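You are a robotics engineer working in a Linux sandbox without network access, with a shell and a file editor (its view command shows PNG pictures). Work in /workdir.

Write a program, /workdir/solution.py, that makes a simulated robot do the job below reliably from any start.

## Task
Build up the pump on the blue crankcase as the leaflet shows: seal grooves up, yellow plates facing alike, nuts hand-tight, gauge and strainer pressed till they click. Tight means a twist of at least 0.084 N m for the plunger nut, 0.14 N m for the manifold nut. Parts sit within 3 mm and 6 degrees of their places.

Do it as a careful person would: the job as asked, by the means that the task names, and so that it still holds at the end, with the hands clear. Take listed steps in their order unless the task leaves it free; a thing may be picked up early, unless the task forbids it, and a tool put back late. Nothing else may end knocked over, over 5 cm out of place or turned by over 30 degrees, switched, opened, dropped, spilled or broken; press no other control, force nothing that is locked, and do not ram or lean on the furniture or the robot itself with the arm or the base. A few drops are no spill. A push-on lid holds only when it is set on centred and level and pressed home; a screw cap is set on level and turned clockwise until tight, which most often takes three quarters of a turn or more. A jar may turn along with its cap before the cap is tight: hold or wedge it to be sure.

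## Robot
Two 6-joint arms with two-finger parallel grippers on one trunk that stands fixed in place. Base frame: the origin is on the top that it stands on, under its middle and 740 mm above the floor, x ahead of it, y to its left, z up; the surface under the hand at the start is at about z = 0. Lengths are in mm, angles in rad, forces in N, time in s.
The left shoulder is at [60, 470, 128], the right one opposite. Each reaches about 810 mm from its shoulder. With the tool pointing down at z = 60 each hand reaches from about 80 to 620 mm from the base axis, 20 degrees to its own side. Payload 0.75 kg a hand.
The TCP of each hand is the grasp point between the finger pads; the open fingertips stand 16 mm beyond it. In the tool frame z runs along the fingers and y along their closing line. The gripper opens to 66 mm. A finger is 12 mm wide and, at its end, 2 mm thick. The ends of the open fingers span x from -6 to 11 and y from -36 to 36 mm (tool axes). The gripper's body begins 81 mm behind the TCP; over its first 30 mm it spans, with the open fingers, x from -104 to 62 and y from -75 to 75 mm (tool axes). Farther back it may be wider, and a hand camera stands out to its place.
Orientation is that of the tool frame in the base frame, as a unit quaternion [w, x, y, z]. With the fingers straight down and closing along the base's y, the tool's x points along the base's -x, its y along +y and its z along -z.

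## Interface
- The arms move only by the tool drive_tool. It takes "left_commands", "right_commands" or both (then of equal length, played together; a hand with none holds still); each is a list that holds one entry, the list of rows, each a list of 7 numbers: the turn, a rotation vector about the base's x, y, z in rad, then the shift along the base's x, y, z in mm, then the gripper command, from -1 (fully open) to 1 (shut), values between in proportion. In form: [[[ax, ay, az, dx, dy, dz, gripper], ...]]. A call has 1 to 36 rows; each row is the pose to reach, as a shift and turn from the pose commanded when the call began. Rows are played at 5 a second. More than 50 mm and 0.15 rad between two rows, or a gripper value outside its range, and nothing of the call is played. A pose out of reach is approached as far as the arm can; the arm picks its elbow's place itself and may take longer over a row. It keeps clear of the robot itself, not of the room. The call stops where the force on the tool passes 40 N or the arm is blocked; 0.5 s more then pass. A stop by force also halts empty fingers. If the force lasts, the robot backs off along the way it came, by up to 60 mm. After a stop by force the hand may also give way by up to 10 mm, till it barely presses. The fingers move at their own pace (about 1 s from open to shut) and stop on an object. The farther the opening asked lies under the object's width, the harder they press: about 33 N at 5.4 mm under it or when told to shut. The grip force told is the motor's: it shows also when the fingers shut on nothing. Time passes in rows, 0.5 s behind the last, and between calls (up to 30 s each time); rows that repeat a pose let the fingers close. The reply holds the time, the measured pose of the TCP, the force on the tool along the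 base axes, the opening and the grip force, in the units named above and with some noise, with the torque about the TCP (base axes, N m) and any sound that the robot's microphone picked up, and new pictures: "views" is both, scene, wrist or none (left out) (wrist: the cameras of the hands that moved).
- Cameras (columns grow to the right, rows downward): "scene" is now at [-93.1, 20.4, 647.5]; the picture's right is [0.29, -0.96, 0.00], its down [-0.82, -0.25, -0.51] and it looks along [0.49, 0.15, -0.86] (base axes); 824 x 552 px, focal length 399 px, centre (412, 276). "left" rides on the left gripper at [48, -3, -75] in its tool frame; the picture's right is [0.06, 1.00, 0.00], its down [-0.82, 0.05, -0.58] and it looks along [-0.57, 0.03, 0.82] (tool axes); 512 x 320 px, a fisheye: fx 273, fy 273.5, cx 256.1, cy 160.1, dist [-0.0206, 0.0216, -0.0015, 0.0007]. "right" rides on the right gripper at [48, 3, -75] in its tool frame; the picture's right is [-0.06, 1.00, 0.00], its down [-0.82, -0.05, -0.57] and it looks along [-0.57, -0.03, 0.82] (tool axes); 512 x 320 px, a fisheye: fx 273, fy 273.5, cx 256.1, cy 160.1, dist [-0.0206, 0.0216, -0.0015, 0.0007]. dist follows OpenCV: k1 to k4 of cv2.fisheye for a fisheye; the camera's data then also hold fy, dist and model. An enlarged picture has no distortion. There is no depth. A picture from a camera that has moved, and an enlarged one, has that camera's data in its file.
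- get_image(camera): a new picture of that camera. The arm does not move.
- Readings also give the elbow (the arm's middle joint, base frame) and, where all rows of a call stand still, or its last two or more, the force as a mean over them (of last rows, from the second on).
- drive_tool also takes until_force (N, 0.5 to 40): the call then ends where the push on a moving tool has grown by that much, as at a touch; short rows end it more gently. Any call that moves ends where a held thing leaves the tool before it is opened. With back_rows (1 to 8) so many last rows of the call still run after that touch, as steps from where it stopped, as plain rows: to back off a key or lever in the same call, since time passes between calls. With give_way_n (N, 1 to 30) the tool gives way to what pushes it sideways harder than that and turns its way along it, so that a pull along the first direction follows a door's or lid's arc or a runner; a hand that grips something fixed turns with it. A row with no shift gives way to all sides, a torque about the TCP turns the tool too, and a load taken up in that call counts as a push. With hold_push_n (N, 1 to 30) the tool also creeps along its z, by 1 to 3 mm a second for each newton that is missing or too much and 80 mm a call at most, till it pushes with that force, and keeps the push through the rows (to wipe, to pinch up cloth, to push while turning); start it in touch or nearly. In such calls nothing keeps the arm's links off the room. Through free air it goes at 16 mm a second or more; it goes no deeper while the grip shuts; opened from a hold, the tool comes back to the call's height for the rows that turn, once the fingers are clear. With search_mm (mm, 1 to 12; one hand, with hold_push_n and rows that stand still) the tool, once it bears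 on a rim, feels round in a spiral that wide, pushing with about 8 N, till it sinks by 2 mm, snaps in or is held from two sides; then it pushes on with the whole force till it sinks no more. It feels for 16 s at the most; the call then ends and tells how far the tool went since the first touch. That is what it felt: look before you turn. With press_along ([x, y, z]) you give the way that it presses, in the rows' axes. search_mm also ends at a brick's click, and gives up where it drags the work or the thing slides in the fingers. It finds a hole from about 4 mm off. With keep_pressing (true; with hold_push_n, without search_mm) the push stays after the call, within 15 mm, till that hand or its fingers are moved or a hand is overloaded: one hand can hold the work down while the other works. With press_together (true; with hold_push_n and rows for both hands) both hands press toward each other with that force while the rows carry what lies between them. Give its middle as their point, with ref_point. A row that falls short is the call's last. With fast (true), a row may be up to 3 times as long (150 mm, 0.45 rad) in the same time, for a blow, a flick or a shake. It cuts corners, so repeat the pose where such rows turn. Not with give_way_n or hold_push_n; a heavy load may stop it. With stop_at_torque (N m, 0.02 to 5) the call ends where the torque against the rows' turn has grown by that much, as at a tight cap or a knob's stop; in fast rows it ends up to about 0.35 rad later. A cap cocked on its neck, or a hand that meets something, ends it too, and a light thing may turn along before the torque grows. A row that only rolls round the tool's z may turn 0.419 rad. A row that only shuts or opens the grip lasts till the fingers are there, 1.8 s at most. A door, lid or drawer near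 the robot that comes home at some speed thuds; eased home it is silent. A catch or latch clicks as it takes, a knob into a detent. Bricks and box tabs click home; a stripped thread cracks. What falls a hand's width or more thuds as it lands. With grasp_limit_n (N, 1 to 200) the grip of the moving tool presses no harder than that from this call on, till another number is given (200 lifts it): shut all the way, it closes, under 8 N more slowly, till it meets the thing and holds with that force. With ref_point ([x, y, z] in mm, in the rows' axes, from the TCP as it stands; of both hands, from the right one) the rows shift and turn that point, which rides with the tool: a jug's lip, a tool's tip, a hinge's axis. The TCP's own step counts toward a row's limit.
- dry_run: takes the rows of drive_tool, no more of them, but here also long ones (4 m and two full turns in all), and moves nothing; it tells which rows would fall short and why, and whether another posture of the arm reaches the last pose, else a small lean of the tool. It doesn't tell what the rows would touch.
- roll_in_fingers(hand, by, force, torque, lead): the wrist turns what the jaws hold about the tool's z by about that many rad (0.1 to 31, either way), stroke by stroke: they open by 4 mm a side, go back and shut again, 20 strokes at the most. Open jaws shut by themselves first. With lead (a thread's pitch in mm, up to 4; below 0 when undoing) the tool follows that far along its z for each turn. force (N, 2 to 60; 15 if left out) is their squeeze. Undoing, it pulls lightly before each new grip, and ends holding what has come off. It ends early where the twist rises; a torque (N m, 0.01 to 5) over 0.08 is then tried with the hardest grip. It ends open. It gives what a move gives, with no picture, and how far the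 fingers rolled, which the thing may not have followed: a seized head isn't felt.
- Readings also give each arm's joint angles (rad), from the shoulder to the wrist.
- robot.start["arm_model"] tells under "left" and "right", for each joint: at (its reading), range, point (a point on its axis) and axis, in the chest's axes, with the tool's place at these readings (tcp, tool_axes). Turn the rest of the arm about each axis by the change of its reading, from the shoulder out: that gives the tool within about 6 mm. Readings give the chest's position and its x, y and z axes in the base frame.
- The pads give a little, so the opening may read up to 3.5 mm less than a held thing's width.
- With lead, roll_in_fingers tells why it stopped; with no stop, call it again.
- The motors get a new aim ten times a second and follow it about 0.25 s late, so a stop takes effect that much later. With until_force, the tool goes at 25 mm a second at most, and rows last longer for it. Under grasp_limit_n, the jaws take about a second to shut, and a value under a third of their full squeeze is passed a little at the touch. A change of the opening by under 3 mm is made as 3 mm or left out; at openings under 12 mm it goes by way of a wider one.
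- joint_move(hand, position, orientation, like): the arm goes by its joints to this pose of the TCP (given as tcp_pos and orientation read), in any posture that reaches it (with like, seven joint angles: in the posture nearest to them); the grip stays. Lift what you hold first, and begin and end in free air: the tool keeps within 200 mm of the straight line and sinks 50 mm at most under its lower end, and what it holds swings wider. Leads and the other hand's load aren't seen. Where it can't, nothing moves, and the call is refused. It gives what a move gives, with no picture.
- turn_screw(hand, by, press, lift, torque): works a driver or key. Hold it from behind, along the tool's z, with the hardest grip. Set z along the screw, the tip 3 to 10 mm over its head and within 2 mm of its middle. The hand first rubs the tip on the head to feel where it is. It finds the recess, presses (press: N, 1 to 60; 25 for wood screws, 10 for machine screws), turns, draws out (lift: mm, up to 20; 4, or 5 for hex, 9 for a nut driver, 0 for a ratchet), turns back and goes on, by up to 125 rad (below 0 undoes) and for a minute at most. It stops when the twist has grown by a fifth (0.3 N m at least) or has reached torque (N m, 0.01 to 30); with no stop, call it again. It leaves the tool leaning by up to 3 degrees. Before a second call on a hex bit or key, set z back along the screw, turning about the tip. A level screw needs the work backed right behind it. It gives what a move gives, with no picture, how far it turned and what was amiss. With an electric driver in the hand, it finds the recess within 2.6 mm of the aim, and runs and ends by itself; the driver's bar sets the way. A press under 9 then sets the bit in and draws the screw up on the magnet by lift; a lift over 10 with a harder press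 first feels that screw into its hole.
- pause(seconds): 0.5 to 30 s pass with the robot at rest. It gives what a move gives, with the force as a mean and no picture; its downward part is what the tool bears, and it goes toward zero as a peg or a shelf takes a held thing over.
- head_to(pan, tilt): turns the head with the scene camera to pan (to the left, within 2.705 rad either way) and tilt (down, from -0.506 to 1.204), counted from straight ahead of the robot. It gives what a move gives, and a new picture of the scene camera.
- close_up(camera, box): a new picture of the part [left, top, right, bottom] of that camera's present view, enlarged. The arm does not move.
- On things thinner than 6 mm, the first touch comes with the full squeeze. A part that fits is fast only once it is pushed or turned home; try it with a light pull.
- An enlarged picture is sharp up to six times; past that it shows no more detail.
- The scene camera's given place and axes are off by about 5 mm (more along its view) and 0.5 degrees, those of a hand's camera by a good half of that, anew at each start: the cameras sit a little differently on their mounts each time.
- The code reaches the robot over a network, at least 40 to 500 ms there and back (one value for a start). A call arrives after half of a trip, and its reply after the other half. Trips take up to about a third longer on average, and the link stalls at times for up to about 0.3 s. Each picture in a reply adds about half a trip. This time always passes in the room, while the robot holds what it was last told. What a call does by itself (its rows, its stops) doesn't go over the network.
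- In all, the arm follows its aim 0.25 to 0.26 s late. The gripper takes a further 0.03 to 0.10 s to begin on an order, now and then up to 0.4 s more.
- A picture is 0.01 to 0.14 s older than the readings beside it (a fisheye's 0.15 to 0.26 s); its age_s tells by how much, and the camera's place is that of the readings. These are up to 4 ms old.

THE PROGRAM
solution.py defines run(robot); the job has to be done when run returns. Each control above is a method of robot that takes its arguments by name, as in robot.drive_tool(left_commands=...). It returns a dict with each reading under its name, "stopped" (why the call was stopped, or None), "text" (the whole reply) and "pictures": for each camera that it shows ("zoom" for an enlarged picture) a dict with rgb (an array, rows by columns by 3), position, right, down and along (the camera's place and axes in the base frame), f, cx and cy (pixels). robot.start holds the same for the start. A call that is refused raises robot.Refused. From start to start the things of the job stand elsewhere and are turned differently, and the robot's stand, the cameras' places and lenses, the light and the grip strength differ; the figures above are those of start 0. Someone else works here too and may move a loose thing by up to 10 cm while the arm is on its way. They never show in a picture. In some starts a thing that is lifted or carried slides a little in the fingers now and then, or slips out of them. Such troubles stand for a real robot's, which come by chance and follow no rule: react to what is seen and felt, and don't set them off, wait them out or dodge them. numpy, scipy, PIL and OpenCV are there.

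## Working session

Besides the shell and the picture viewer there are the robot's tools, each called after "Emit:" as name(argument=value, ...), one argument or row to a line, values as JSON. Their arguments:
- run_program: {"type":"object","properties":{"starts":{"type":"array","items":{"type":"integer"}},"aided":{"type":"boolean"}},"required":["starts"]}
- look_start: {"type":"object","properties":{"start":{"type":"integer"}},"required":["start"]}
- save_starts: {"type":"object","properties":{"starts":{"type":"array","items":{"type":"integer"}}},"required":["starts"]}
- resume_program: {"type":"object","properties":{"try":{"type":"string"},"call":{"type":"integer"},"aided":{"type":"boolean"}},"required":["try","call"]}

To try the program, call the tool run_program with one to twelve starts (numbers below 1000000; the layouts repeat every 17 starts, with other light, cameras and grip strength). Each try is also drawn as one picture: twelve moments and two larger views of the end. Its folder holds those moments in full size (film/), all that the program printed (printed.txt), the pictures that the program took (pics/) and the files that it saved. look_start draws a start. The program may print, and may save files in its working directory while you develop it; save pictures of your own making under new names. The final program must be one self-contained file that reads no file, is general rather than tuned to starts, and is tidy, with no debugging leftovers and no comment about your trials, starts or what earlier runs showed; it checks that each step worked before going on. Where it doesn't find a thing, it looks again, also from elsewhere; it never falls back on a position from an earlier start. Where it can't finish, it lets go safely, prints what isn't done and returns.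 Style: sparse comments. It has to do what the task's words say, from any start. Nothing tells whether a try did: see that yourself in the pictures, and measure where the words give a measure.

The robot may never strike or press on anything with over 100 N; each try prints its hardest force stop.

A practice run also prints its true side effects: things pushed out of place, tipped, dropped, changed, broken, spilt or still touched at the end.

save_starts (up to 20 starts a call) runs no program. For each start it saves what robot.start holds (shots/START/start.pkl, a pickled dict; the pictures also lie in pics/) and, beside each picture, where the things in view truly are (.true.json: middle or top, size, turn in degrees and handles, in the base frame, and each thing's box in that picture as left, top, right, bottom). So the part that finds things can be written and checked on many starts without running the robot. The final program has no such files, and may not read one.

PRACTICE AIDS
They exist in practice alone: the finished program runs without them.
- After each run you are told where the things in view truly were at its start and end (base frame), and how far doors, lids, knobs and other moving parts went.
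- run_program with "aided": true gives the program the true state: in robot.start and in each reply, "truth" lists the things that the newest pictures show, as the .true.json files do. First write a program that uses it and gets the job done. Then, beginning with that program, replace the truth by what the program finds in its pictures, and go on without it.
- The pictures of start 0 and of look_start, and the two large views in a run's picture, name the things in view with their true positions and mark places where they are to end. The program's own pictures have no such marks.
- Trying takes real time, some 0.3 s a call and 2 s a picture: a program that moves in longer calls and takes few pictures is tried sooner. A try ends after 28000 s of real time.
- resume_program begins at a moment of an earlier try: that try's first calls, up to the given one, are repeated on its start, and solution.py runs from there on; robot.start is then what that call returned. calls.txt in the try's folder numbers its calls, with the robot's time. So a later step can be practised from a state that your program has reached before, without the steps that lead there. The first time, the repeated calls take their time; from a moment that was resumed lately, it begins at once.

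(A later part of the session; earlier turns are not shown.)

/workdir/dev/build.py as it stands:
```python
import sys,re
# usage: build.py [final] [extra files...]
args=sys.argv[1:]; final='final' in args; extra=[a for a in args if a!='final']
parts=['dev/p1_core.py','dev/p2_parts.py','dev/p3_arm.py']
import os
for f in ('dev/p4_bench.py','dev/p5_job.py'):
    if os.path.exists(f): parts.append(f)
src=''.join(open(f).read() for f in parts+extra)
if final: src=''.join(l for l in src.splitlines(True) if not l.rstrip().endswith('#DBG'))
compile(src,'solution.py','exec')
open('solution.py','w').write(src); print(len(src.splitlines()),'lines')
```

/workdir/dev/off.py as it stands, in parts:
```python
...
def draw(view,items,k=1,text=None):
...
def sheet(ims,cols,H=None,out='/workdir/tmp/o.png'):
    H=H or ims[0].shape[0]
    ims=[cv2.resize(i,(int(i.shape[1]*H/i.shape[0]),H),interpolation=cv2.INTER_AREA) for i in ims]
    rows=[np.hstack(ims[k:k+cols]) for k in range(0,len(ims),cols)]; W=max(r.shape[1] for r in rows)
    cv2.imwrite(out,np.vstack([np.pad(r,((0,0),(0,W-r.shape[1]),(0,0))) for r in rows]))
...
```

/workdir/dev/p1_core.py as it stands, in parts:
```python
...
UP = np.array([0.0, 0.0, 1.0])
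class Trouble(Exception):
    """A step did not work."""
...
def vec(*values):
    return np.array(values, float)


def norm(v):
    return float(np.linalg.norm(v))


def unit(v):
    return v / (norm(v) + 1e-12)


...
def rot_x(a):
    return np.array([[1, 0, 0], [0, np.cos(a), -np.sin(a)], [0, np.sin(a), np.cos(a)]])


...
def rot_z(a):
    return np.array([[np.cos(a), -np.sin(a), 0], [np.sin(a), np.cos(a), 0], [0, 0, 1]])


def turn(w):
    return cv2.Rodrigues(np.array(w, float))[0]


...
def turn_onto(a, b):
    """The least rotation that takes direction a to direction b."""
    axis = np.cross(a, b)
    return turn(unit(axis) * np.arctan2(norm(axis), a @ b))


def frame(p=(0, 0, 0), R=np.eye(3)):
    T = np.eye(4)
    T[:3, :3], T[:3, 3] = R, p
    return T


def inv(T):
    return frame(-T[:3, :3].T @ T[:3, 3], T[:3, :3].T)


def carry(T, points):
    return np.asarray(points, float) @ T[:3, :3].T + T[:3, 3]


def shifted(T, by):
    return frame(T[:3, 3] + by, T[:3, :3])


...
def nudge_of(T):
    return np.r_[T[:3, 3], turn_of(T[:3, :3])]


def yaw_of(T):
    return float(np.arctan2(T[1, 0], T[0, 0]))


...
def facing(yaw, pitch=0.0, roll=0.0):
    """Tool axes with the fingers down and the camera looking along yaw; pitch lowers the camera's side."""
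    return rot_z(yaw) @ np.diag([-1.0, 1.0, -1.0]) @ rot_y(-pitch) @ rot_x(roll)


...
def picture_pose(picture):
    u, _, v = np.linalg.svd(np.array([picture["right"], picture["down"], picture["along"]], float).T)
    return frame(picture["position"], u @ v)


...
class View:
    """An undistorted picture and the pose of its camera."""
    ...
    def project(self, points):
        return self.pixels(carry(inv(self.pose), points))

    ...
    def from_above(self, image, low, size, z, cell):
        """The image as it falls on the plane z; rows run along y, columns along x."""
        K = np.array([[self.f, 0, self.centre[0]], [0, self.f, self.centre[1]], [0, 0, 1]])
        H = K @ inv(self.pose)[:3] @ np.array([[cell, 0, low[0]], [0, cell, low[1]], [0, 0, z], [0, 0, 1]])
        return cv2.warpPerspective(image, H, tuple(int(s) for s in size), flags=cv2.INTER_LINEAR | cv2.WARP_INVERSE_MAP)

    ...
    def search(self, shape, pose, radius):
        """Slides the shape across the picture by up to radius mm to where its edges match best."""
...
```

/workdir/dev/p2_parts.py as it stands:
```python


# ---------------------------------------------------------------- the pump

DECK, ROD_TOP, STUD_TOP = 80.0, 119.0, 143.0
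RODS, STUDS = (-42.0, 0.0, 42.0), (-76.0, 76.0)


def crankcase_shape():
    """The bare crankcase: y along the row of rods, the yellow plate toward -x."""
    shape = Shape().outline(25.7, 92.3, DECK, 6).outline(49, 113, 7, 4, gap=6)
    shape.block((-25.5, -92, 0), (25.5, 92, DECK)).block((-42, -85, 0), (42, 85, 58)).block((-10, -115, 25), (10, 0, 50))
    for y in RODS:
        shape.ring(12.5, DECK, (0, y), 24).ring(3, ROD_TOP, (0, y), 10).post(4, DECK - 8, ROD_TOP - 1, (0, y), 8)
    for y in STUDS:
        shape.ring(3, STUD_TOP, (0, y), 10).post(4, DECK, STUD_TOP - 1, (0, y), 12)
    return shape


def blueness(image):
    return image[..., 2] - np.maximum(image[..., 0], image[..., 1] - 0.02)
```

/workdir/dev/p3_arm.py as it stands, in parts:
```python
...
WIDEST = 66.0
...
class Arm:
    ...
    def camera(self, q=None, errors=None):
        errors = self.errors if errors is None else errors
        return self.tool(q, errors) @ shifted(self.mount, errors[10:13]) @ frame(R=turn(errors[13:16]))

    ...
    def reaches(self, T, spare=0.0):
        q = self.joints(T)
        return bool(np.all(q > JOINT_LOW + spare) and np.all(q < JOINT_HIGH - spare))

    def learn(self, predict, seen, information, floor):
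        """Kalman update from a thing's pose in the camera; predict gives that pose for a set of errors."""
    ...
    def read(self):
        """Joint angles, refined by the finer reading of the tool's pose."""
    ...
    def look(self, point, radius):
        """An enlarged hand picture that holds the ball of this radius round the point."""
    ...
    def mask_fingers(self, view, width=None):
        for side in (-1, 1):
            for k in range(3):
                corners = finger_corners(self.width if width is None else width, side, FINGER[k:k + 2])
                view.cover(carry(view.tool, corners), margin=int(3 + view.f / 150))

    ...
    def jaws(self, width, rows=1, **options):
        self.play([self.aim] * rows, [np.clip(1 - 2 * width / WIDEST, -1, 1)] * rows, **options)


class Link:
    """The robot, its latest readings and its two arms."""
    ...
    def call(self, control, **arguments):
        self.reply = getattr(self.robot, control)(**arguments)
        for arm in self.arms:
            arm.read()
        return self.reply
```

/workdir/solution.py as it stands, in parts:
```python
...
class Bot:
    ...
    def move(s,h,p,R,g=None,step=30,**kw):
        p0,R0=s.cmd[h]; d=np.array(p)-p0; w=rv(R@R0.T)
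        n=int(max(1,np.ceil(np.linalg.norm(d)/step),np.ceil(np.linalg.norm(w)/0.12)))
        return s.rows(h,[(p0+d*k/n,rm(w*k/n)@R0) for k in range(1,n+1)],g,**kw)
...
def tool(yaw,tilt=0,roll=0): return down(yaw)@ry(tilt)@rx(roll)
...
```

View /workdir/tmp/o.png

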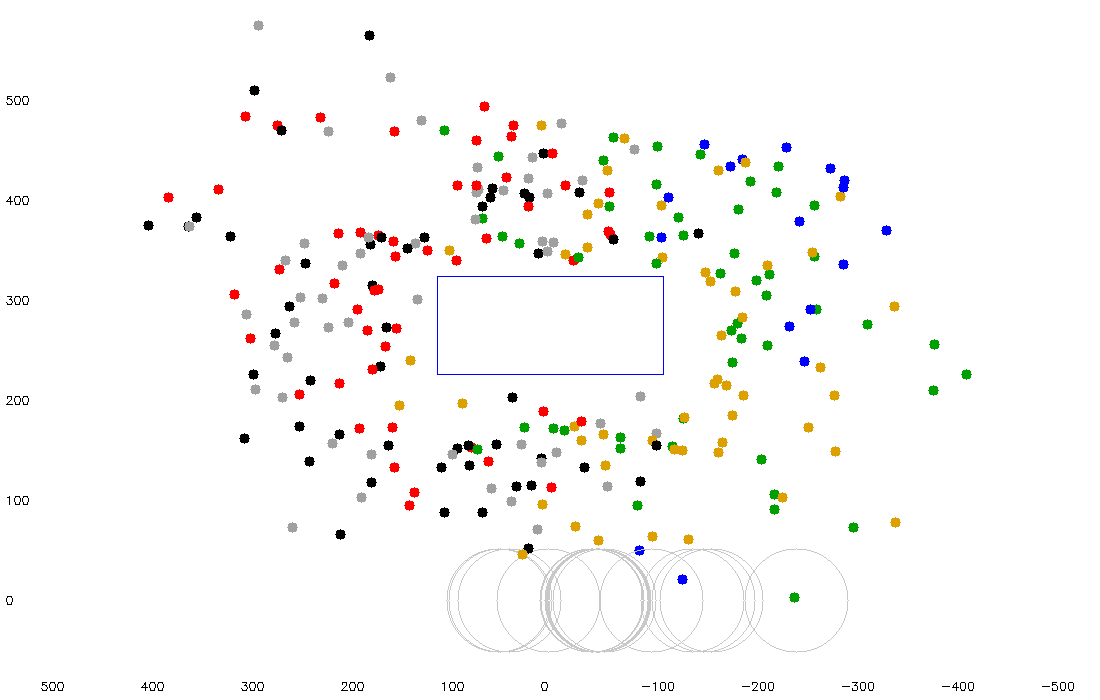

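```bash
cd /workdir
cat > dev/p4_bench.py <<'EOF'


# ---------------------------------------------------------------- the bench

class Bench:
    """What the head camera knows of the table, in a frame in which the crankcase stands level at z = 0."""

    def __init__(self, link):
        self.link = link
        self.correction = np.eye(4)
        self.wide = self.pump = None

    def overview(self):
        picture = self.link.robot.get_image(camera="scene")["pictures"]["scene"]
        self.wide = View(picture, self.correction @ picture_pose(picture))
        return self.wide

    def zoom(self, point, scale):
        """An enlarged head picture round the point, with about this many pixels to the mm."""
        size = vec(*self.wide.rgb.shape[1::-1])
        half = size / 2 * np.clip(self.wide.f / (scale * norm(point - self.wide.eye)), 1 / 6, 1)
        middle = np.clip(self.wide.project(point), half, size - half)
        box = [int(v) for v in np.r_[middle - half, middle + half]]
        picture = self.link.robot.close_up(camera="scene", box=box)["pictures"]["zoom"]
        return View(picture, self.correction @ picture_pose(picture))

    def find_crankcase(self):
        for pan in (0.12, 0.6, -0.4):
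            self.link.call("head_to", pan=pan, tilt=1.0)
            view, shape = self.overview(), crankcase_shape()
            blue = view.from_above(blueness(view.image), (100, -500), (110, 250), 40, 4) > 0.02
            blue = cv2.blur(blue.astype(np.float32), (12, 40))
            row, column = np.unravel_index(blue.argmax(), blue.shape)
            guess = vec(130 + 4 * column, -500 + 4 * row, 0)
            view, spread = self.zoom(guess + 60 * UP, 2.2), (8, 8, 5, 0.007, 0.007, 0.1)
            for yaws in (np.arange(-0.2, 0.21, 0.1), np.arange(-1.6, 1.6, 0.08)):
                fits = [view.fit(shape, view.search(shape, frame(guess, rot_z(yaw)), 60), spread, reaches=(12, 8, 5, 3, 2))
                        for yaw in yaws]
                best = max(fits, key=lambda fit: fit.count)
                if best.share > 0.55:
                    return self.level(view, best.pose)
        raise Trouble("the crankcase was not found")

    def level(self, view, pose):
        if not view.yellow_near(carry(pose, (-42, 0, 30)), 15):
            pose = pose @ frame(R=rot_z(np.pi))
        self.correction = frame(view.eye, turn_onto(pose[:3, 2], UP)) @ frame(-view.eye)
        self.correction = shifted(self.correction, -UP * (self.correction @ pose)[2, 3])
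        self.pump = self.correction @ pose
        self.overview()
EOF
python - <<'EOF'
s=open('/workdir/dev/p4_bench.py').read()
s=s.replace("""        if not view.yellow_near(carry(pose, (-42, 0, 30)), 15):
            pose = pose @ frame(R=rot_z(np.pi))
""","")
open('/workdir/dev/p4_bench.py','w').write(s)
EOF
cat > dev/x1.py <<'EOF'

import pickle
np.set_printoptions(precision=2, suppress=True, linewidth=200)
LOG=[]
def keep(tag,view,**kw):
    LOG.append(dict(tag=tag,jpg=cv2.imencode('.png',view.rgb)[1],f=view.f,centre=view.centre,pose=view.pose,q=getattr(view,'q',None),tool=getattr(view,'tool',None),**kw))
def bearing(arm,point): return float(np.arctan2(*(point-arm.shoulder)[1::-1]))
def park(arm):
    T=arm.tool(); goal=frame((260,-470*arm.sign,300),facing(0))
    arm.move(goal,width=WIDEST)
def calibrate(arm,bench):
    shape=crankcase_shape(); mid=carry(bench.pump,(0,0,DECK)); way=bearing(arm,mid)
    for k,(yaw,pitch,roll,far) in enumerate(((0,.1,0,240),(1.5,0,0,200),(2.6,-.2,0,200),(.7,.3,.3,200),(-.7,.3,-.3,200),(-1.5,0,0,200),(0,-.25,0,200),(0,.5,0,220))):
        for lean in np.arange(0,1.1,.1):
            R=turn(lean*vec(np.sin(way),-np.cos(way),0))@facing(way+yaw,pitch,roll)
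            sight=R@unit(vec(-.25,0,1))
            eye=mid-sight*far; T=frame(eye-R@arm.mount[:3,3],R)
            T=shifted(T,-sight*max(0,195-T[2,3])/max(.3,-sight[2]))
            if arm.reaches(T,.06): break
        else: continue
        st=arm.move(T,rest=2)
        view=arm.look(mid,125); arm.mask_fingers(view)
        guess=view.search(shape,bench.pump,45 if k<3 else 12)
        fit=view.fit(shape,guess,(10,10,10,.1,.1,.1),reaches=(14,10,6,4,3,2))
        d=nudge_of(inv(bench.pump)@fit.pose)
        print(arm.name,k,round(lean,1),st,'miss',(arm.tool()[:3,3]-T[:3,3]),'d',d[:3],np.degrees(d[3:]),round(fit.share,2),int(fit.count))
        keep('cal',view,arm=arm.name,fit=fit.pose,info=fit.information,share=fit.share,width=arm.width)
        if fit.share>.5:
            arm.learn(lambda e: inv(arm.camera(view.q,e))@bench.pump, inv(view.pose)@fit.pose, fit.information,(.3,.3,.3,.003,.003,.003))
    print(np.degrees(arm.errors[:6]),arm.errors[6:10]*1000,arm.errors[10:13],np.degrees(arm.errors[13:16]),arm.errors[16:])
def run(robot):
    link=Link(robot); bench=Bench(link)
    for arm in link.arms: park(arm)
    bench.find_crankcase(); print(bench.pump[:3,3],yaw_of(bench.pump),nudge_of(bench.correction))
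    keep('wide',bench.wide,pump=bench.pump)
    y0=bench.pump[1,3]
    for x,ys in ((90,(-300,0,300)),(270,(-320,0,320)),(480,(-320,0,320))):
        for y in ys: keep('tile',bench.zoom(vec(x,y0+y,0),1.9))
    for arm in link.arms:
        calibrate(arm,bench)
        for w in (40,24,12):
            arm.jaws(w,3); v=arm.look(carry(arm.tool(),(0,0,5)),35); keep('fingers',v,arm=arm.name,width=arm.width,errors=arm.errors)
        park(arm)
    pickle.dump(LOG,open('log.pkl','wb'))
EOF
python dev/build.py dev/x1.py
```

```text
666 lines
```

Emit:
run_program(
  starts=[3],
)

```text
start 3: the program ran to its end; ended at 116 s after 61 calls; force stops 0; side effects: none; picture: runs/011_start3/film.png
truly, at the start (base frame, mm): oil seal middle [139.0, 287.0, 4.0], turned 115.0 degrees; ceramic plunger middle [167.0, -60.0, 15.0], turned 147.0 degrees; seal housing middle [195.0, 197.0, 6.0], turned 91.0 degrees; water seal middle [444.0, 98.0, 5.0], turned 9.0 degrees; oil seal middle [352.0, 189.0, 4.0], turned -100.0 degrees; ceramic plunger middle [99.0, 85.0, 15.0], turned 113.0 degrees; seal housing middle [319.0, -114.0, 6.0], turned 131.0 degrees; water seal middle [91.0, -178.0, 5.0], turned -90.0 degrees; oil seal middle [119.0, -44.0, 4.0], turned 142.0 degrees; ceramic plunger middle [243.0, 309.0, 15.0], turned 61.0 degrees; seal housing middle [353.0, 9.0, 6.0], turned 2.0 degrees; water seal middle [173.0, 72.0, 5.0], turned 117.0 degrees; pump manifold middle [434.0, -134.0, 26.0], turned 79.0 degrees; plunger nut middle [415.0, 31.0, 6.0], turned -59.0 degrees; plunger nut middle [254.0, 211.0, 6.0], turned 63.0 degrees; plunger nut middle [368.0, 236.0, 6.0], turned -4.0 degrees
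truly, at the end (base frame, mm): oil seal middle [139.0, 287.0, 4.0], turned 115.0 degrees; ceramic plunger middle [167.0, -60.0, 15.0], turned 147.0 degrees; seal housing middle [195.0, 197.0, 6.0], turned 91.0 degrees; water seal middle [444.0, 98.0, 5.0], turned 9.0 degrees; oil seal middle [352.0, 189.0, 4.0], turned -100.0 degrees; ceramic plunger middle [99.0, 85.0, 15.0], turned 113.0 degrees; seal housing middle [319.0, -114.0, 6.0], turned 131.0 degrees; water seal middle [91.0, -178.0, 5.0], turned -90.0 degrees; oil seal middle [119.0, -44.0, 4.0], turned 142.0 degrees; ceramic plunger middle [243.0, 309.0, 15.0], turned 61.0 degrees; seal housing middle [353.0, 9.0, 6.0], turned 2.0 degrees; water seal middle [173.0, 72.0, 5.0], turned 117.0 degrees; pump manifold middle [434.0, -134.0, 26.0], turned 79.0 degrees; plunger nut middle [415.0, 31.0, 6.0], turned -59.0 degrees; plunger nut middle [254.0, 211.0, 6.0], turned 63.0 degrees; plunger nut middle [368.0, 236.0, 6.0], turned -4.0 degrees
[283.76  46.98  -0.  ] 0.0017407348164495792 [11.12  1.59 -3.47  0.   -0.02  0.  ]
left 0 0.0 None miss [ 1.77  2.32 -8.41] d [-15.81  -8.49  -1.92] [0.   1.11 1.53] 0.35 120
left 1 0.0 None miss [ 0.45  0.15 -2.38] d [-17.26  -1.91  -8.44] [-0.45 -1.23  2.27] 0.4 139
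left 2 0.0 None miss [ 2.2  -1.31  1.01] d [-24.39 -10.13   4.88] [-3.4   3.37  3.89] 0.92 261
left 3 0.0 None miss [-2.34  0.13  3.3 ] d [ 1.7  -1.22  2.37] [-0.15 -0.23  0.05] 0.91 280
left 4 0.0 None miss [-0.23  3.28 -5.1 ] d [ 0.34 -0.02  0.28] [ 0.1   0.11 -0.  ] 0.9 294
left 5 0.0 None miss [ 2.03 -0.91 -0.28] d [ 0.44  0.93 -0.61] [-0.12 -0.04  0.02] 0.92 303
left 6 0.1 None miss [-0.23 -1.54  0.26] d [ 0.08 -0.13  0.41] [-0.17  0.08  0.01] 0.94 319
left 7 0.0 None miss [0.25 0.76 5.78] d [ 0.21 -0.04  0.09] [ 0.25 -0.03  0.08] 0.94 313
[ 0.88  0.16  0.1  -3.98  0.76 -2.72] [ 0.24  0.22 -1.24  0.86] [ 0.98 -1.74 -1.63] [-0.12 -0.15  0.05] [ 8.96 -7.5   0.15]
right 0 0.1 None miss [  1.05  -1.91 -10.1 ] d [3.08 4.39 4.95] [-0.62 -1.91 -1.07] 0.92 322
right 1 0.2 None miss [ 1.87  1.39 -2.31] d [-0.17  1.58 -0.33] [-0.42 -0.54  0.  ] 0.93 298
right 2 0.0 None miss [-0.55 -1.05 -0.24] d [-0.55  0.81  0.03] [ 0.13 -0.13  0.12] 0.92 289
right 3 0.0 None miss [0.42 0.69 0.4 ] d [-1.16 -1.   -0.9 ] [-0.16  0.12  0.19] 0.94 309
right 4 0.0 None miss [-1.42  0.4   1.18] d [ 0.6   0.33 -0.64] [ 0.13 -0.38 -0.  ] 0.89 282
right 5 0.1 None miss [ 0.55 -0.47 -1.49] d [-0.53  0.25  0.54] [ 0.1   0.43 -0.01] 0.93 295
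right 6 0.4 None miss [-1.52  2.17 -2.69] d [ 0.05  0.08 -0.09] [ 0.14  0.08 -0.11] 0.93 318
right 7 0.0 None miss [ 1.12 -2.51  4.54] d [-0.5  -0.25  0.54] [-0.17  0.21  0.04] 0.91 302
[-1.1  -0.16  0.35  2.5   0.65 -1.61] [-0.05 -0.8  -6.01  0.54] [1.36 1.59 3.53] [-0.29 -0.11 -0.18] [ 6.71 -4.07 -2.34]
```

```bash
cd /workdir && python - <<'EOF'
s=open('dev/p1_core.py').read()
s+='''
    def locate(self, shape, pose, radius, spread, turns=(0,), enough=0.7):
        """Search and fit, from the pose turned about the line of sight by each of turns till one fits well."""
        best = None
        for angle in turns:
            start = frame(pose[:3, 3], turn(angle * unit(pose[:3, 3] - self.eye)) @ pose[:3, :3])
            fit = self.fit(shape, self.search(shape, start, radius), spread, reaches=(14, 10, 6, 4, 3, 2))
            best = fit if best is None or fit.count > best.count else best
            if best.share > enough:
                break
        return best
'''
open('dev/p1_core.py','w').write(s)
s=open('dev/x1.py').read()
s=s.replace("""        guess=view.search(shape,bench.pump,45 if k<3 else 12)
        fit=view.fit(shape,guess,(10,10,10,.1,.1,.1),reaches=(14,10,6,4,3,2))
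""","""        fit=view.locate(shape,bench.pump,50,(10,10,10,.1,.1,.1),(0,.04,-.04,.08,-.08,.12,-.12))
""")
s=s.replace("        print(arm.name,k,","        say(arm.name,k,").replace("    print(np.degrees(arm.errors[:6])","    say(np.degrees(arm.errors[:6])").replace("; print(bench.pump","; say(bench.pump")
s=s.replace("LOG=[]","LOG=[]\ndef say(*a): print(*a,file=open('say.txt','a'))")
s=s.replace("""        park(arm)
    pickle""","""        for dy in (-60,60):
            P=carry(bench.pump,(95,dy,0))
            if (P[1]>0)!=(arm.name=='left'): continue
            for lean in np.arange(0,1,.1):
                sight=rot_x(lean*arm.sign)@-UP; R=turn_onto(-UP,sight)@facing(bearing(arm,P),.25)
                T=frame(P-sight*290-R@arm.mount[:3,3],R)
                if arm.reaches(T,.05) and T[2,3]>180:
                    arm.move(T,rest=2,width=WIDEST); keep('behind',arm.look(P,115),arm=arm.name,width=arm.width); break
        park(arm)
    pickle""")
s=s.replace("for w in (40,24,12):","for w in (24,):")
open('dev/x1.py','w').write(s)
EOF
python dev/build.py dev/x1.py
```

```text
685 lines
```

Emit:
run_program(
  starts=[0,1,2,3,4,5,6,7,8],
)

```text
start 0: the program ran to its end; ended at 105 s after 57 calls; force stops 0; side effects: none; picture: runs/012_start0/film.png
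truly, at the start (base frame, mm): oil seal middle [114.0, 195.0, 4.0], turned 106.0 degrees; ceramic plunger middle [358.0, 158.0, 15.0], turned -38.0 degrees; seal housing middle [74.0, 136.0, 6.0], turned 48.0 degrees; water seal middle [320.0, -45.0, 5.0], turned -178.0 degrees; oil seal middle [118.0, 340.0, 4.0], turned 164.0 degrees; ceramic plunger middle [278.0, 363.0, 15.0], turned -100.0 degrees; seal housing middle [430.0, 104.0, 6.0], turned -146.0 degrees; water seal middle [182.0, 28.0, 5.0], turned -80.0 degrees; oil seal middle [363.0, 287.0, 4.0], turned -81.0 degrees; ceramic plunger middle [422.0, 183.0, 15.0], turned 82.0 degrees; seal housing middle [294.0, -183.0, 6.0], turned 66.0 degrees; water seal middle [344.0, -103.0, 5.0], turned -30.0 degrees; pump manifold middle [453.0, -75.0, 26.0], turned 100.0 degrees; plunger nut middle [475.0, 198.0, 6.0], turned 56.0 degrees; plunger nut middle [484.0, 466.0, 6.0], turned 72.0 degrees; plunger nut middle [317.0, 377.0, 6.0], turned -56.0 degrees
truly, at the end (base frame, mm): oil seal middle [114.0, 195.0, 4.0], turned 106.0 degrees; ceramic plunger middle [358.0, 158.0, 15.0], turned -38.0 degrees; seal housing middle [74.0, 136.0, 6.0], turned 48.0 degrees; water seal middle [320.0, -45.0, 5.0], turned -178.0 degrees; oil seal middle [118.0, 340.0, 4.0], turned 164.0 degrees; ceramic plunger middle [278.0, 363.0, 15.0], turned -100.0 degrees; seal housing middle [430.0, 104.0, 6.0], turned -146.0 degrees; water seal middle [182.0, 28.0, 5.0], turned -80.0 degrees; oil seal middle [363.0, 287.0, 4.0], turned -81.0 degrees; ceramic plunger middle [422.0, 183.0, 15.0], turned 82.0 degrees; seal housing middle [294.0, -183.0, 6.0], turned 66.0 degrees; water seal middle [344.0, -103.0, 5.0], turned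 -30.0 degrees; pump manifold middle [453.0, -75.0, 26.0], turned 100.0 degrees; plunger nut middle [475.0, 198.0, 6.0], turned 56.0 degrees; plunger nut middle [484.0, 466.0, 6.0], turned 72.0 degrees; plunger nut middle [317.0, 377.0, 6.0], turned -56.0 degrees

start 1: the program ran to its end; ended at 114 s after 57 calls; force stops 0; side effects: none; picture: runs/012_start1/film.png
truly, at the start (base frame, mm): oil seal middle [374.0, 410.0, 4.0], turned -12.0 degrees; ceramic plunger middle [204.0, -42.0, 15.0], turned -174.0 degrees; seal housing middle [173.0, -210.0, 6.0], turned -137.0 degrees; water seal middle [154.0, -74.0, 5.0], turned 175.0 degrees; oil seal middle [407.0, 74.0, 4.0], turned -79.0 degrees; ceramic plunger middle [357.0, 183.0, 15.0], turned -65.0 degrees; seal housing middle [328.0, -107.0, 6.0], turned 48.0 degrees; water seal middle [326.0, -171.0, 5.0], turned -33.0 degrees; oil seal middle [174.0, 299.0, 4.0], turned -171.0 degrees; ceramic plunger middle [148.0, 42.0, 15.0], turned -174.0 degrees; seal housing middle [233.0, -222.0, 6.0], turned 49.0 degrees; water seal middle [391.0, -140.0, 5.0], turned 160.0 degrees; pump manifold middle [456.0, -106.0, 26.0], turned -91.0 degrees; plunger nut middle [408.0, -11.0, 6.0], turned 164.0 degrees; plunger nut middle [189.0, 55.0, 6.0], turned 78.0 degrees; plunger nut middle [133.0, 204.0, 6.0], turned -84.0 degrees
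truly, at the end (base frame, mm): oil seal middle [374.0, 410.0, 4.0], turned -12.0 degrees; ceramic plunger middle [204.0, -42.0, 15.0], turned -174.0 degrees; seal housing middle [173.0, -210.0, 6.0], turned -137.0 degrees; water seal middle [154.0, -74.0, 5.0], turned 175.0 degrees; oil seal middle [407.0, 74.0, 4.0], turned -79.0 degrees; ceramic plunger middle [357.0, 183.0, 15.0], turned -65.0 degrees; seal housing middle [328.0, -107.0, 6.0], turned 48.0 degrees; water seal middle [326.0, -171.0, 5.0], turned -33.0 degrees; oil seal middle [174.0, 299.0, 4.0], turned -171.0 degrees; ceramic plunger middle [148.0, 42.0, 15.0], turned -174.0 degrees; seal housing middle [233.0, -222.0, 6.0], turned 49.0 degrees; water seal middle [391.0, -140.0, 5.0], turned 160.0 degrees; pump manifold middle [456.0, -106.0, 26.0], turned -91.0 degrees; plunger nut middle [408.0, -11.0, 6.0], turned 164.0 degrees; plunger nut middle [189.0, 55.0, 6.0], turned 78.0 degrees; plunger nut middle [133.0, 204.0, 6.0], turned -84.0 degrees

start 2: the program ran to its end; ended at 114 s after 57 calls; force stops 0; side effects: none; picture: runs/012_start2/film.png
truly, at the start (base frame, mm): oil seal middle [203.0, 36.0, 4.0], turned 7.0 degrees; ceramic plunger middle [114.0, -59.0, 15.0], turned 96.0 degrees; seal housing middle [151.0, -126.0, 6.0], turned -88.0 degrees; water seal middle [277.0, -189.0, 5.0], turned -149.0 degrees; oil seal middle [267.0, 273.0, 4.0], turned 65.0 degrees; ceramic plunger middle [433.0, 71.0, 15.0], turned 121.0 degrees; seal housing middle [217.0, -166.0, 6.0], turned 124.0 degrees; water seal middle [382.0, 66.0, 5.0], turned -155.0 degrees; oil seal middle [234.0, 168.0, 4.0], turned -17.0 degrees; ceramic plunger middle [407.0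, 1.0, 15.0], turned -152.0 degrees; seal housing middle [78.0, -347.0, 6.0], turned -24.0 degrees; water seal middle [291.0, -268.0, 5.0], turned -123.0 degrees; pump manifold middle [432.0, -282.0, 26.0], turned -67.0 degrees; plunger nut middle [172.0, 189.0, 6.0], turned 160.0 degrees; plunger nut middle [475.0, 271.0, 6.0], turned -8.0 degrees; plunger nut middle [153.0, 77.0, 6.0], turned 161.0 degrees
truly, at the end (base frame, mm): oil seal middle [203.0, 36.0, 4.0], turned 7.0 degrees; ceramic plunger middle [114.0, -59.0, 15.0], turned 96.0 degrees; seal housing middle [151.0, -126.0, 6.0], turned -88.0 degrees; water seal middle [277.0, -189.0, 5.0], turned -149.0 degrees; oil seal middle [267.0, 273.0, 4.0], turned 65.0 degrees; ceramic plunger middle [433.0, 71.0, 15.0], turned 121.0 degrees; seal housing middle [217.0, -166.0, 6.0], turned 124.0 degrees; water seal middle [382.0, 66.0, 5.0], turned -155.0 degrees; oil seal middle [234.0, 168.0, 4.0], turned -17.0 degrees; ceramic plunger middle [407.0, 1.0, 15.0], turned -152.0 degrees; seal housing middle [78.0, -347.0, 6.0], turned -24.0 degrees; water seal middle [291.0, -268.0, 5.0], turned -123.0 degrees; pump manifold middle [432.0, -282.0, 26.0], turned -67.0 degrees; plunger nut middle [172.0, 189.0, 6.0], turned 160.0 degrees; plunger nut middle [475.0, 271.0, 6.0], turned -8.0 degrees; plunger nut middle [153.0, 77.0, 6.0], turned 161.0 degrees

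start 3: the program ran to its end; ended at 119 s after 57 calls; force stops 0; side effects: none; picture: runs/012_start3/film.png
truly, at the start (base frame, mm): oil seal middle [139.0, 287.0, 4.0], turned 115.0 degrees; ceramic plunger middle [167.0, -60.0, 15.0], turned 147.0 degrees; seal housing middle [195.0, 197.0, 6.0], turned 91.0 degrees; water seal middle [444.0, 98.0, 5.0], turned 9.0 degrees; oil seal middle [352.0, 189.0, 4.0], turned -100.0 degrees; ceramic plunger middle [99.0, 85.0, 15.0], turned 113.0 degrees; seal housing middle [319.0, -114.0, 6.0], turned 131.0 degrees; water seal middle [91.0, -178.0, 5.0], turned -90.0 degrees; oil seal middle [119.0, -44.0, 4.0], turned 142.0 degrees; ceramic plunger middle [243.0, 309.0, 15.0], turned 61.0 degrees; seal housing middle [353.0, 9.0, 6.0], turned 2.0 degrees; water seal middle [173.0, 72.0, 5.0], turned 117.0 degrees; pump manifold middle [434.0, -134.0, 26.0], turned 79.0 degrees; plunger nut middle [415.0, 31.0, 6.0], turned -59.0 degrees; plunger nut middle [254.0, 211.0, 6.0], turned 63.0 degrees; plunger nut middle [368.0, 236.0, 6.0], turned -4.0 degrees
truly, at the end (base frame, mm): oil seal middle [139.0, 287.0, 4.0], turned 115.0 degrees; ceramic plunger middle [167.0, -60.0, 15.0], turned 147.0 degrees; seal housing middle [195.0, 197.0, 6.0], turned 91.0 degrees; water seal middle [444.0, 98.0, 5.0], turned 9.0 degrees; oil seal middle [352.0, 189.0, 4.0], turned -100.0 degrees; ceramic plunger middle [99.0, 85.0, 15.0], turned 113.0 degrees; seal housing middle [319.0, -114.0, 6.0], turned 131.0 degrees; water seal middle [91.0, -178.0, 5.0], turned -90.0 degrees; oil seal middle [119.0, -44.0, 4.0], turned 142.0 degrees; ceramic plunger middle [243.0, 309.0, 15.0], turned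 61.0 degrees; seal housing middle [353.0, 9.0, 6.0], turned 2.0 degrees; water seal middle [173.0, 72.0, 5.0], turned 117.0 degrees; pump manifold middle [434.0, -134.0, 26.0], turned 79.0 degrees; plunger nut middle [415.0, 31.0, 6.0], turned -59.0 degrees; plunger nut middle [254.0, 211.0, 6.0], turned 63.0 degrees; plunger nut middle [368.0, 236.0, 6.0], turned -4.0 degrees

start 4: the program ran to its end; ended at 113 s after 57 calls; force stops 0; side effects: none; picture: runs/012_start4/film.png
truly, at the start (base frame, mm): oil seal middle [155.0, 216.0, 4.0], turned -134.0 degrees; ceramic plunger middle [335.0, 262.0, 15.0], turned -20.0 degrees; seal housing middle [160.0, -48.0, 6.0], turned -142.0 degrees; water seal middle [151.0, 127.0, 5.0], turned 16.0 degrees; oil seal middle [510.0, 350.0, 4.0], turned -73.0 degrees; ceramic plunger middle [177.0, 4.0, 15.0], turned 65.0 degrees; seal housing middle [462.0, -20.0, 6.0], turned -129.0 degrees; water seal middle [305.0, -162.0, 5.0], turned 149.0 degrees; oil seal middle [115.0, 73.0, 4.0], turned 92.0 degrees; ceramic plunger middle [359.0, 62.0, 15.0], turned -14.0 degrees; seal housing middle [343.0, -58.0, 6.0], turned -101.0 degrees; water seal middle [255.0, -163.0, 5.0], turned 152.0 degrees; pump manifold middle [370.0, -282.0, 26.0], turned 10.0 degrees; plunger nut middle [262.0, 354.0, 6.0], turned -46.0 degrees; plunger nut middle [108.0, 190.0, 6.0], turned 71.0 degrees; plunger nut middle [272.0, 208.0, 6.0], turned -76.0 degrees
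truly, at the end (base frame, mm): oil seal middle [155.0, 216.0, 4.0], turned -134.0 degrees; ceramic plunger middle [335.0, 262.0, 15.0], turned -20.0 degrees; seal housing middle [160.0, -48.0, 6.0], turned -142.0 degrees; water seal middle [151.0, 127.0, 5.0], turned 16.0 degrees; oil seal middle [510.0, 350.0, 4.0], turned -73.0 degrees; ceramic plunger middle [177.0, 4.0, 15.0], turned 65.0 degrees; seal housing middle [462.0, -20.0, 6.0], turned -129.0 degrees; water seal middle [305.0, -162.0, 5.0], turned 149.0 degrees; oil seal middle [115.0, 73.0, 4.0], turned 92.0 degrees; ceramic plunger middle [359.0, 62.0, 15.0], turned -14.0 degrees; seal housing middle [343.0, -58.0, 6.0], turned -101.0 degrees; water seal middle [255.0, -163.0, 5.0], turned 152.0 degrees; pump manifold middle [370.0, -282.0, 26.0], turned 10.0 degrees; plunger nut middle [262.0, 354.0, 6.0], turned -46.0 degrees; plunger nut middle [108.0, 190.0, 6.0], turned 71.0 degrees; plunger nut middle [272.0, 208.0, 6.0], turned -76.0 degrees

start 5: the program ran to its end; ended at 112 s after 57 calls; force stops 0; side effects: none; picture: runs/012_start5/film.png
truly, at the start (base frame, mm): oil seal middle [367.0, 98.0, 4.0], turned -175.0 degrees; ceramic plunger middle [451.0, 162.0, 15.0], turned 20.0 degrees; seal housing middle [335.0, 29.0, 6.0], turned -8.0 degrees; water seal middle [394.0, 187.0, 5.0], turned 69.0 degrees; oil seal middle [155.0, 140.0, 4.0], turned 78.0 degrees; ceramic plunger middle [286.0, 550.0, 15.0], turned 53.0 degrees; seal housing middle [346.0, 231.0, 6.0], turned 179.0 degrees; water seal middle [337.0, 140.0, 5.0], turned 10.0 degrees; oil seal middle [142.0, 255.0, 4.0], turned 10.0 degrees; ceramic plunger middle [411.0, 318.0, 15.0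], turned -42.0 degrees; seal housing middle [283.0, 54.0, 6.0], turned 69.0 degrees; water seal middle [408.0, 20.0, 5.0], turned 157.0 degrees; pump manifold middle [50.0, 157.0, 26.0], turned 85.0 degrees; plunger nut middle [469.0, 402.0, 6.0], turned 41.0 degrees; plunger nut middle [460.0, 320.0, 6.0], turned 88.0 degrees; plunger nut middle [231.0, 424.0, 6.0], turned 138.0 degrees
truly, at the end (base frame, mm): oil seal middle [367.0, 98.0, 4.0], turned -175.0 degrees; ceramic plunger middle [451.0, 162.0, 15.0], turned 20.0 degrees; seal housing middle [335.0, 29.0, 6.0], turned -8.0 degrees; water seal middle [394.0, 187.0, 5.0], turned 69.0 degrees; oil seal middle [155.0, 140.0, 4.0], turned 78.0 degrees; ceramic plunger middle [286.0, 550.0, 15.0], turned 53.0 degrees; seal housing middle [346.0, 231.0, 6.0], turned 179.0 degrees; water seal middle [337.0, 140.0, 5.0], turned 10.0 degrees; oil seal middle [142.0, 255.0, 4.0], turned 10.0 degrees; ceramic plunger middle [411.0, 318.0, 15.0], turned -42.0 degrees; seal housing middle [283.0, 54.0, 6.0], turned 69.0 degrees; water seal middle [408.0, 20.0, 5.0], turned 157.0 degrees; pump manifold middle [50.0, 157.0, 26.0], turned 85.0 degrees; plunger nut middle [469.0, 402.0, 6.0], turned 41.0 degrees; plunger nut middle [460.0, 320.0, 6.0], turned 88.0 degrees; plunger nut middle [231.0, 424.0, 6.0], turned 138.0 degrees

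start 6: the program ran to its end; ended at 133 s after 57 calls; force stops 0; side effects: none; picture: runs/012_start6/film.png
truly, at the start (base frame, mm): oil seal middle [375.0, 350.0, 4.0], turned 84.0 degrees; ceramic plunger middle [211.0, 243.0, 15.0], turned 105.0 degrees; seal housing middle [166.0, -105.0, 6.0], turned -27.0 degrees; water seal middle [270.0, -233.0, 5.0], turned 11.0 degrees; oil seal middle [155.0, 30.0, 4.0], turned -70.0 degrees; ceramic plunger middle [408.0, 22.0, 15.0], turned 84.0 degrees; seal housing middle [185.0, -234.0, 6.0], turned -33.0 degrees; water seal middle [172.0, -55.0, 5.0], turned -73.0 degrees; oil seal middle [315.0, 126.0, 4.0], turned -29.0 degrees; ceramic plunger middle [575.0, 240.0, 15.0], turned 124.0 degrees; seal housing middle [205.0, -336.0, 6.0], turned 179.0 degrees; water seal middle [364.0, -4.0, 5.0], turned -108.0 degrees; pump manifold middle [336.0, -345.0, 26.0], turned 14.0 degrees; plunger nut middle [340.0, -75.0, 6.0], turned -14.0 degrees; plunger nut middle [173.0, 106.0, 6.0], turned 141.0 degrees; plunger nut middle [365.0, 120.0, 6.0], turned -101.0 degrees
truly, at the end (base frame, mm): oil seal middle [375.0, 350.0, 4.0], turned 84.0 degrees; ceramic plunger middle [211.0, 243.0, 15.0], turned 105.0 degrees; seal housing middle [166.0, -105.0, 6.0], turned -27.0 degrees; water seal middle [270.0, -233.0, 5.0], turned 11.0 degrees; oil seal middle [155.0, 30.0, 4.0], turned -70.0 degrees; ceramic plunger middle [408.0, 22.0, 15.0], turned 84.0 degrees; seal housing middle [185.0, -234.0, 6.0], turned -33.0 degrees; water seal middle [172.0, -55.0, 5.0], turned -73.0 degrees; oil seal middle [315.0, 126.0, 4.0], turned -29.0 degrees; ceramic plunger middle [575.0, 240.0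, 15.0], turned 124.0 degrees; seal housing middle [205.0, -336.0, 6.0], turned 179.0 degrees; water seal middle [364.0, -4.0, 5.0], turned -108.0 degrees; pump manifold middle [336.0, -345.0, 26.0], turned 14.0 degrees; plunger nut middle [340.0, -75.0, 6.0], turned -14.0 degrees; plunger nut middle [173.0, 106.0, 6.0], turned 141.0 degrees; plunger nut middle [365.0, 120.0, 6.0], turned -101.0 degrees

start 7: the program ran to its end; ended at 139 s after 57 calls; force stops 0; side effects: none; picture: runs/012_start7/film.png
truly, at the start (base frame, mm): oil seal middle [394.0, 169.0, 4.0], turned -178.0 degrees; ceramic plunger middle [477.0, 90.0, 15.0], turned -58.0 degrees; seal housing middle [205.0, -92.0, 6.0], turned -51.0 degrees; water seal middle [446.0, -49.0, 5.0], turned -154.0 degrees; oil seal middle [152.0, 194.0, 4.0], turned -29.0 degrees; ceramic plunger middle [156.0, 130.0, 15.0], turned -138.0 degrees; seal housing middle [160.0, 70.0, 6.0], turned -44.0 degrees; water seal middle [434.0, -127.0, 5.0], turned -11.0 degrees; oil seal middle [356.0, 281.0, 4.0], turned 31.0 degrees; ceramic plunger middle [480.0, 230.0, 15.0], turned 51.0 degrees; seal housing middle [149.0, -184.0, 6.0], turned -120.0 degrees; water seal middle [343.0, 73.0, 5.0], turned 99.0 degrees; pump manifold middle [291.0, -159.0, 26.0], turned -105.0 degrees; plunger nut middle [310.0, 277.0, 6.0], turned -152.0 degrees; plunger nut middle [411.0, 433.0, 6.0], turned 21.0 degrees; plunger nut middle [270.0, 284.0, 6.0], turned 1.0 degrees
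truly, at the end (base frame, mm): oil seal middle [394.0, 169.0, 4.0], turned -178.0 degrees; ceramic plunger middle [477.0, 90.0, 15.0], turned -58.0 degrees; seal housing middle [205.0, -92.0, 6.0], turned -51.0 degrees; water seal middle [446.0, -49.0, 5.0], turned -154.0 degrees; oil seal middle [152.0, 194.0, 4.0], turned -29.0 degrees; ceramic plunger middle [156.0, 130.0, 15.0], turned -138.0 degrees; seal housing middle [160.0, 70.0, 6.0], turned -44.0 degrees; water seal middle [434.0, -127.0, 5.0], turned -11.0 degrees; oil seal middle [356.0, 281.0, 4.0], turned 31.0 degrees; ceramic plunger middle [480.0, 230.0, 15.0], turned 51.0 degrees; seal housing middle [149.0, -184.0, 6.0], turned -120.0 degrees; water seal middle [343.0, 73.0, 5.0], turned 99.0 degrees; pump manifold middle [291.0, -159.0, 26.0], turned -105.0 degrees; plunger nut middle [310.0, 277.0, 6.0], turned -152.0 degrees; plunger nut middle [411.0, 433.0, 6.0], turned 21.0 degrees; plunger nut middle [270.0, 284.0, 6.0], turned 1.0 degrees

start 8: the program ran to its end; ended at 131 s after 57 calls; force stops 0; side effects: none; picture: runs/012_start8/film.png
truly, at the start (base frame, mm): oil seal middle [447.0, 49.0, 4.0], turned 88.0 degrees; ceramic plunger middle [363.0, 224.0, 15.0], turned -130.0 degrees; seal housing middle [64.0, -60.0, 6.0], turned -177.0 degrees; water seal middle [463.0, -21.0, 5.0], turned 13.0 degrees; oil seal middle [403.0, 63.0, 4.0], turned 129.0 degrees; ceramic plunger middle [302.0, 270.0, 15.0], turned -44.0 degrees; seal housing middle [350.0, 143.0, 6.0], turned -97.0 degrees; water seal middle [327.0, -128.0, 5.0], turned 77.0 degrees; oil seal middle [226.0, 339.0, 4.0], turned -98.0 degrees; ceramic plunger middle [73.0, 300.0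, 15.0], turned 160.0 degrees; seal housing middle [174.0, 18.0, 6.0], turned -47.0 degrees; water seal middle [364.0, -57.0, 5.0], turned -91.0 degrees; pump manifold middle [441.0, -150.0, 26.0], turned -72.0 degrees; plunger nut middle [483.0, 272.0, 6.0], turned 98.0 degrees; plunger nut middle [206.0, 293.0, 6.0], turned 7.0 degrees; plunger nut middle [306.0, 358.0, 6.0], turned -88.0 degrees
truly, at the end (base frame, mm): oil seal middle [447.0, 49.0, 4.0], turned 88.0 degrees; ceramic plunger middle [363.0, 224.0, 15.0], turned -130.0 degrees; seal housing middle [64.0, -60.0, 6.0], turned -177.0 degrees; water seal middle [463.0, -21.0, 5.0], turned 13.0 degrees; oil seal middle [403.0, 63.0, 4.0], turned 129.0 degrees; ceramic plunger middle [302.0, 270.0, 15.0], turned -44.0 degrees; seal housing middle [350.0, 143.0, 6.0], turned -97.0 degrees; water seal middle [327.0, -128.0, 5.0], turned 77.0 degrees; oil seal middle [226.0, 339.0, 4.0], turned -98.0 degrees; ceramic plunger middle [73.0, 300.0, 15.0], turned 160.0 degrees; seal housing middle [174.0, 18.0, 6.0], turned -47.0 degrees; water seal middle [364.0, -57.0, 5.0], turned -91.0 degrees; pump manifold middle [441.0, -150.0, 26.0], turned -72.0 degrees; plunger nut middle [483.0, 272.0, 6.0], turned 98.0 degrees; plunger nut middle [206.0, 293.0, 6.0], turned 7.0 degrees; plunger nut middle [306.0, 358.0, 6.0], turned -88.0 degrees
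```

```bash
cd /workdir
for s in 0 1 2 3 4 5 6 7 8; do awk -v s=$s 'NR==1{print s,$0} /^(left|right)/{printf "%s ",$(NF-1)} /^\[/&&NR>1{print}' runs/012_start$s/say.txt; done
cat >> dev/off.py <<'EOF'
def loadlog(run):
    L=pickle.load(open(f'/workdir/runs/{run}/log.pkl','rb'))
    return L
def view_of(l):
    v=View(dict(rgb=cv2.imdecode(l['jpg'],1),f=l['f'],cx=l['centre'][0]+.5,cy=l['centre'][1]+.5),l['pose']); v.q,v.tool=l['q'],l['tool']; return v
class FakeRobot:
    def __init__(s,start=0): s.start=pickle.load(open(f'/workdir/shots/{start}/start.pkl','rb'))
def truth(s): return json.load(open(f'/workdir/shots/{s%17}/pics/000_scene.true.json'))['things']
EOF
python - <<'EOF'
exec(open('/workdir/dev/off.py').read())
L=loadlog('012_start2'); sh=crankcase_shape(); ims=[]
for l in L:
    if l['tag']=='cal' and len(ims)<6: ims.append(draw(view_of(l),[(sh,l['fit'],(0,255,0))]))
sheet(ims,3)
EOF
```

```text
0 [287.84 160.01   0.  ] -0.004392297909723032 [ 4.15  0.24  0.52  0.   -0.01  0.  ]
0.93 0.95 0.92 0.92 0.92 0.92 0.93 0.92 [ 0.32 -0.13 -0.23 -0.07 -1.54 -0.27] [ 0.41  0.19 -1.67  3.57] [ 3.85 -2.6  -1.41] [-0.09  0.13  0.11] [ 6.11 11.25 -0.32]
0.91 0.92 0.94 0.92 0.89 0.91 0.91 0.91 [-0.62  1.4  -0.68 -0.18  2.77 -1.44] [-1.33 -0.74 -2.16  0.14] [-1.03 -0.97  2.36] [ 0.15  0.03 -0.04] [13.91  7.52 -0.67]
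1 [275.29  50.02   0.  ] -0.0035565585493889224 [ 6.16  2.93 -6.63  0.   -0.01  0.  ]
0.92 0.92 0.9 0.91 0.93 0.89 0.93 0.91 [ 1.61 -0.44  0.08 -4.05 -0.72 -5.93] [ 0.51 -0.19  2.58 -3.23] [-1.1   1.51  2.11] [-0.06 -0.1   0.21] [ 0.46 -3.13 -4.39]
0.61 0.96 0.92 0.93 0.92 0.92 0.93 0.91 [-1.38 -0.04 -0.25 -1.68 -0.42 -4.01] [0.5  0.17 7.55 1.54] [-2.98 -2.83  4.25] [-0.07  0.38  0.09] [-18.22   9.02  -4.04]
2 [282.29   1.8    0.  ] -0.0007571126560652788 [ 4.84  4.56 -6.48  0.01 -0.01  0.  ]
0.9 0.87 0.9 0.88 0.93 0.91 0.89 0.89 [-0.1  -0.37 -0.39  0.27 -2.77 -0.08] [ 0.68 -0.13 -9.08  5.69] [-0.85  0.55  4.31] [0.   0.02 0.02] [-3.85  1.44 -5.07]
0.91 0.94 0.95 0.92 0.89 0.92 0.94 0.9 [-0.38  0.51 -0.07  0.45 -0.48 -3.42] [-0.08 -2.57 -3.61 -1.05] [ 0.61 -1.03 -0.63] [ 0.09 -0.01 -0.16] [-0.08  1.36 -2.09]
3 [283.74  46.97   0.  ] 0.0018110735270109005 [11.1   1.58 -3.46  0.   -0.02  0.  ]
0.93 0.92 0.91 0.91 0.93 0.93 0.93 0.93 [ 0.74 -0.31  0.12 -3.87  0.89 -2.9 ] [ 0.65  0.83  3.88 -0.8 ] [ 0.9  -1.8  -1.32] [-0.13 -0.16  0.03] [ 8.91 -8.99 -0.79]
0.92 0.92 0.94 0.94 0.89 0.93 0.92 0.91 [-0.68  0.05  0.08  2.45  0.53 -1.18] [-0.02 -0.18 -5.5   1.86] [1.32 1.68 2.89] [-0.26 -0.12 -0.16] [ 9.92 -6.32 -1.38]
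4 [289.26  53.43   0.  ] -0.004835391760363935 [-0.75 -1.34  3.31 -0.    0.    0.  ]
0.93 0.94 0.88 0.9 0.94 0.91 0.92 0.92 [-0.49 -0.54  0.04  2.16 -0.12 -1.8 ] [ 0.41  0.41 -1.91  2.75] [ 1.96  1.29 -3.01] [-0.24 -0.14 -0.02] [15.28  6.07 -0.49]
0.93 0.91 0.94 0.94 0.89 0.91 0.93 0.91 [-0.59 -0.41  0.41  0.18 -0.78  0.19] [ 0.06 -0.31 -3.18 -0.72] [ 1.05 -0.15  1.77] [-0.35 -0.03 -0.01] [ 7.07  4.89 -1.75]
5 [278.34 251.74   0.  ] -0.013323990902307037 [ 10.94   8.17 -10.91   0.01  -0.02   0.  ]
0.93 0.95 0.92 0.88 0.89 0.95 0.89 0.9 [ 1.18 -0.69  0.89 -1.98 -0.42 -0.96] [ 0.99 -0.34 -5.64 -3.89] [-4.64 -2.55  6.36] [ 0.1  -0.08  0.04] [ 7.36  0.16 -2.71]
0.53 0.9 0.93 0.89 0.89 0.85 0.86 0.83 [-1.26 -0.48  0.44  0.56 -3.07  2.06] [ 0.49 -0.16 -4.21 -1.3 ] [-3.95 -0.41  7.17] [0.04 0.19 0.16] [-18.42   3.81  -2.31]
6 [278.83 -53.75   0.  ] -0.00436718038513447 [ 6.12 -2.27 -8.8  -0.   -0.01  0.  ]
0.87 0.88 0.89 0.87 0.93 0.89 0.88 0.89 [-1.64  0.16  0.19  3.05  0.64  0.71] [-0.19  0.52 -3.26 -0.64] [-2.04 -1.77  3.29] [-0.13 -0.11 -0.07] [ 1.87 -1.65 -0.23]
0.91 0.95 0.95 0.92 0.89 0.91 0.93 0.92 [ 0.1  -0.09  0.18 -2.07  0.65 -1.22] [ 0.38  0.1  -0.15 -3.55] [0.56 0.63 0.87] [-0.06  0.12  0.02] [ 2.06  0.79 -2.45]
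7 [270.17 105.     0.  ] 0.003972901809937155 [ 8.08  6.01 -8.37  0.01 -0.01  0.  ]
0.9 0.88 0.91 0.91 0.91 0.9 0.87 0.87 [-0.28 -0.46  0.38 -0.06 -0.23  2.82] [ 0.33  0.43  0.71 -2.07] [-3.12 -3.28 -0.24] [-0.01  0.02 -0.12] [-5.51  3.66 -1.07]
0.87 0.9 0.91 0.93 0.89 0.91 0.92 0.9 [ 0.05  0.44 -0.16  1.24  2.01  0.28] [-0.88 -1.55  0.93 -1.41] [ 3.78  1.35 -0.1 ] [-0.24 -0.3  -0.21] [ 4.74 -0.01 -0.69]
8 [281.44  42.46   0.  ] -0.006114387177675936 [ 4.01  0.26  2.24  0.   -0.01  0.  ]
0.87 0.89 0.89 0.9 0.87 0.92 0.91 0.91 [-0.16 -0.53  0.17  0.22 -0.13 -1.07] [ 0.68  1.1  -2.95  0.5 ] [ 2.09 -1.34  1.63] [-0.19  0.01  0.06] [ 7.31 -8.53 -1.76]
0.89 0.89 0.93 0.91 0.86 0.86 0.88 0.87 [-0.61 -0.66  0.13  0.65 -2.4   2.09] [0.21 0.06 2.88 4.  ] [ 0.37  1.36 -1.79] [-0.2  -0.07  0.04] [-3.9  -6.39 -2.12]
```

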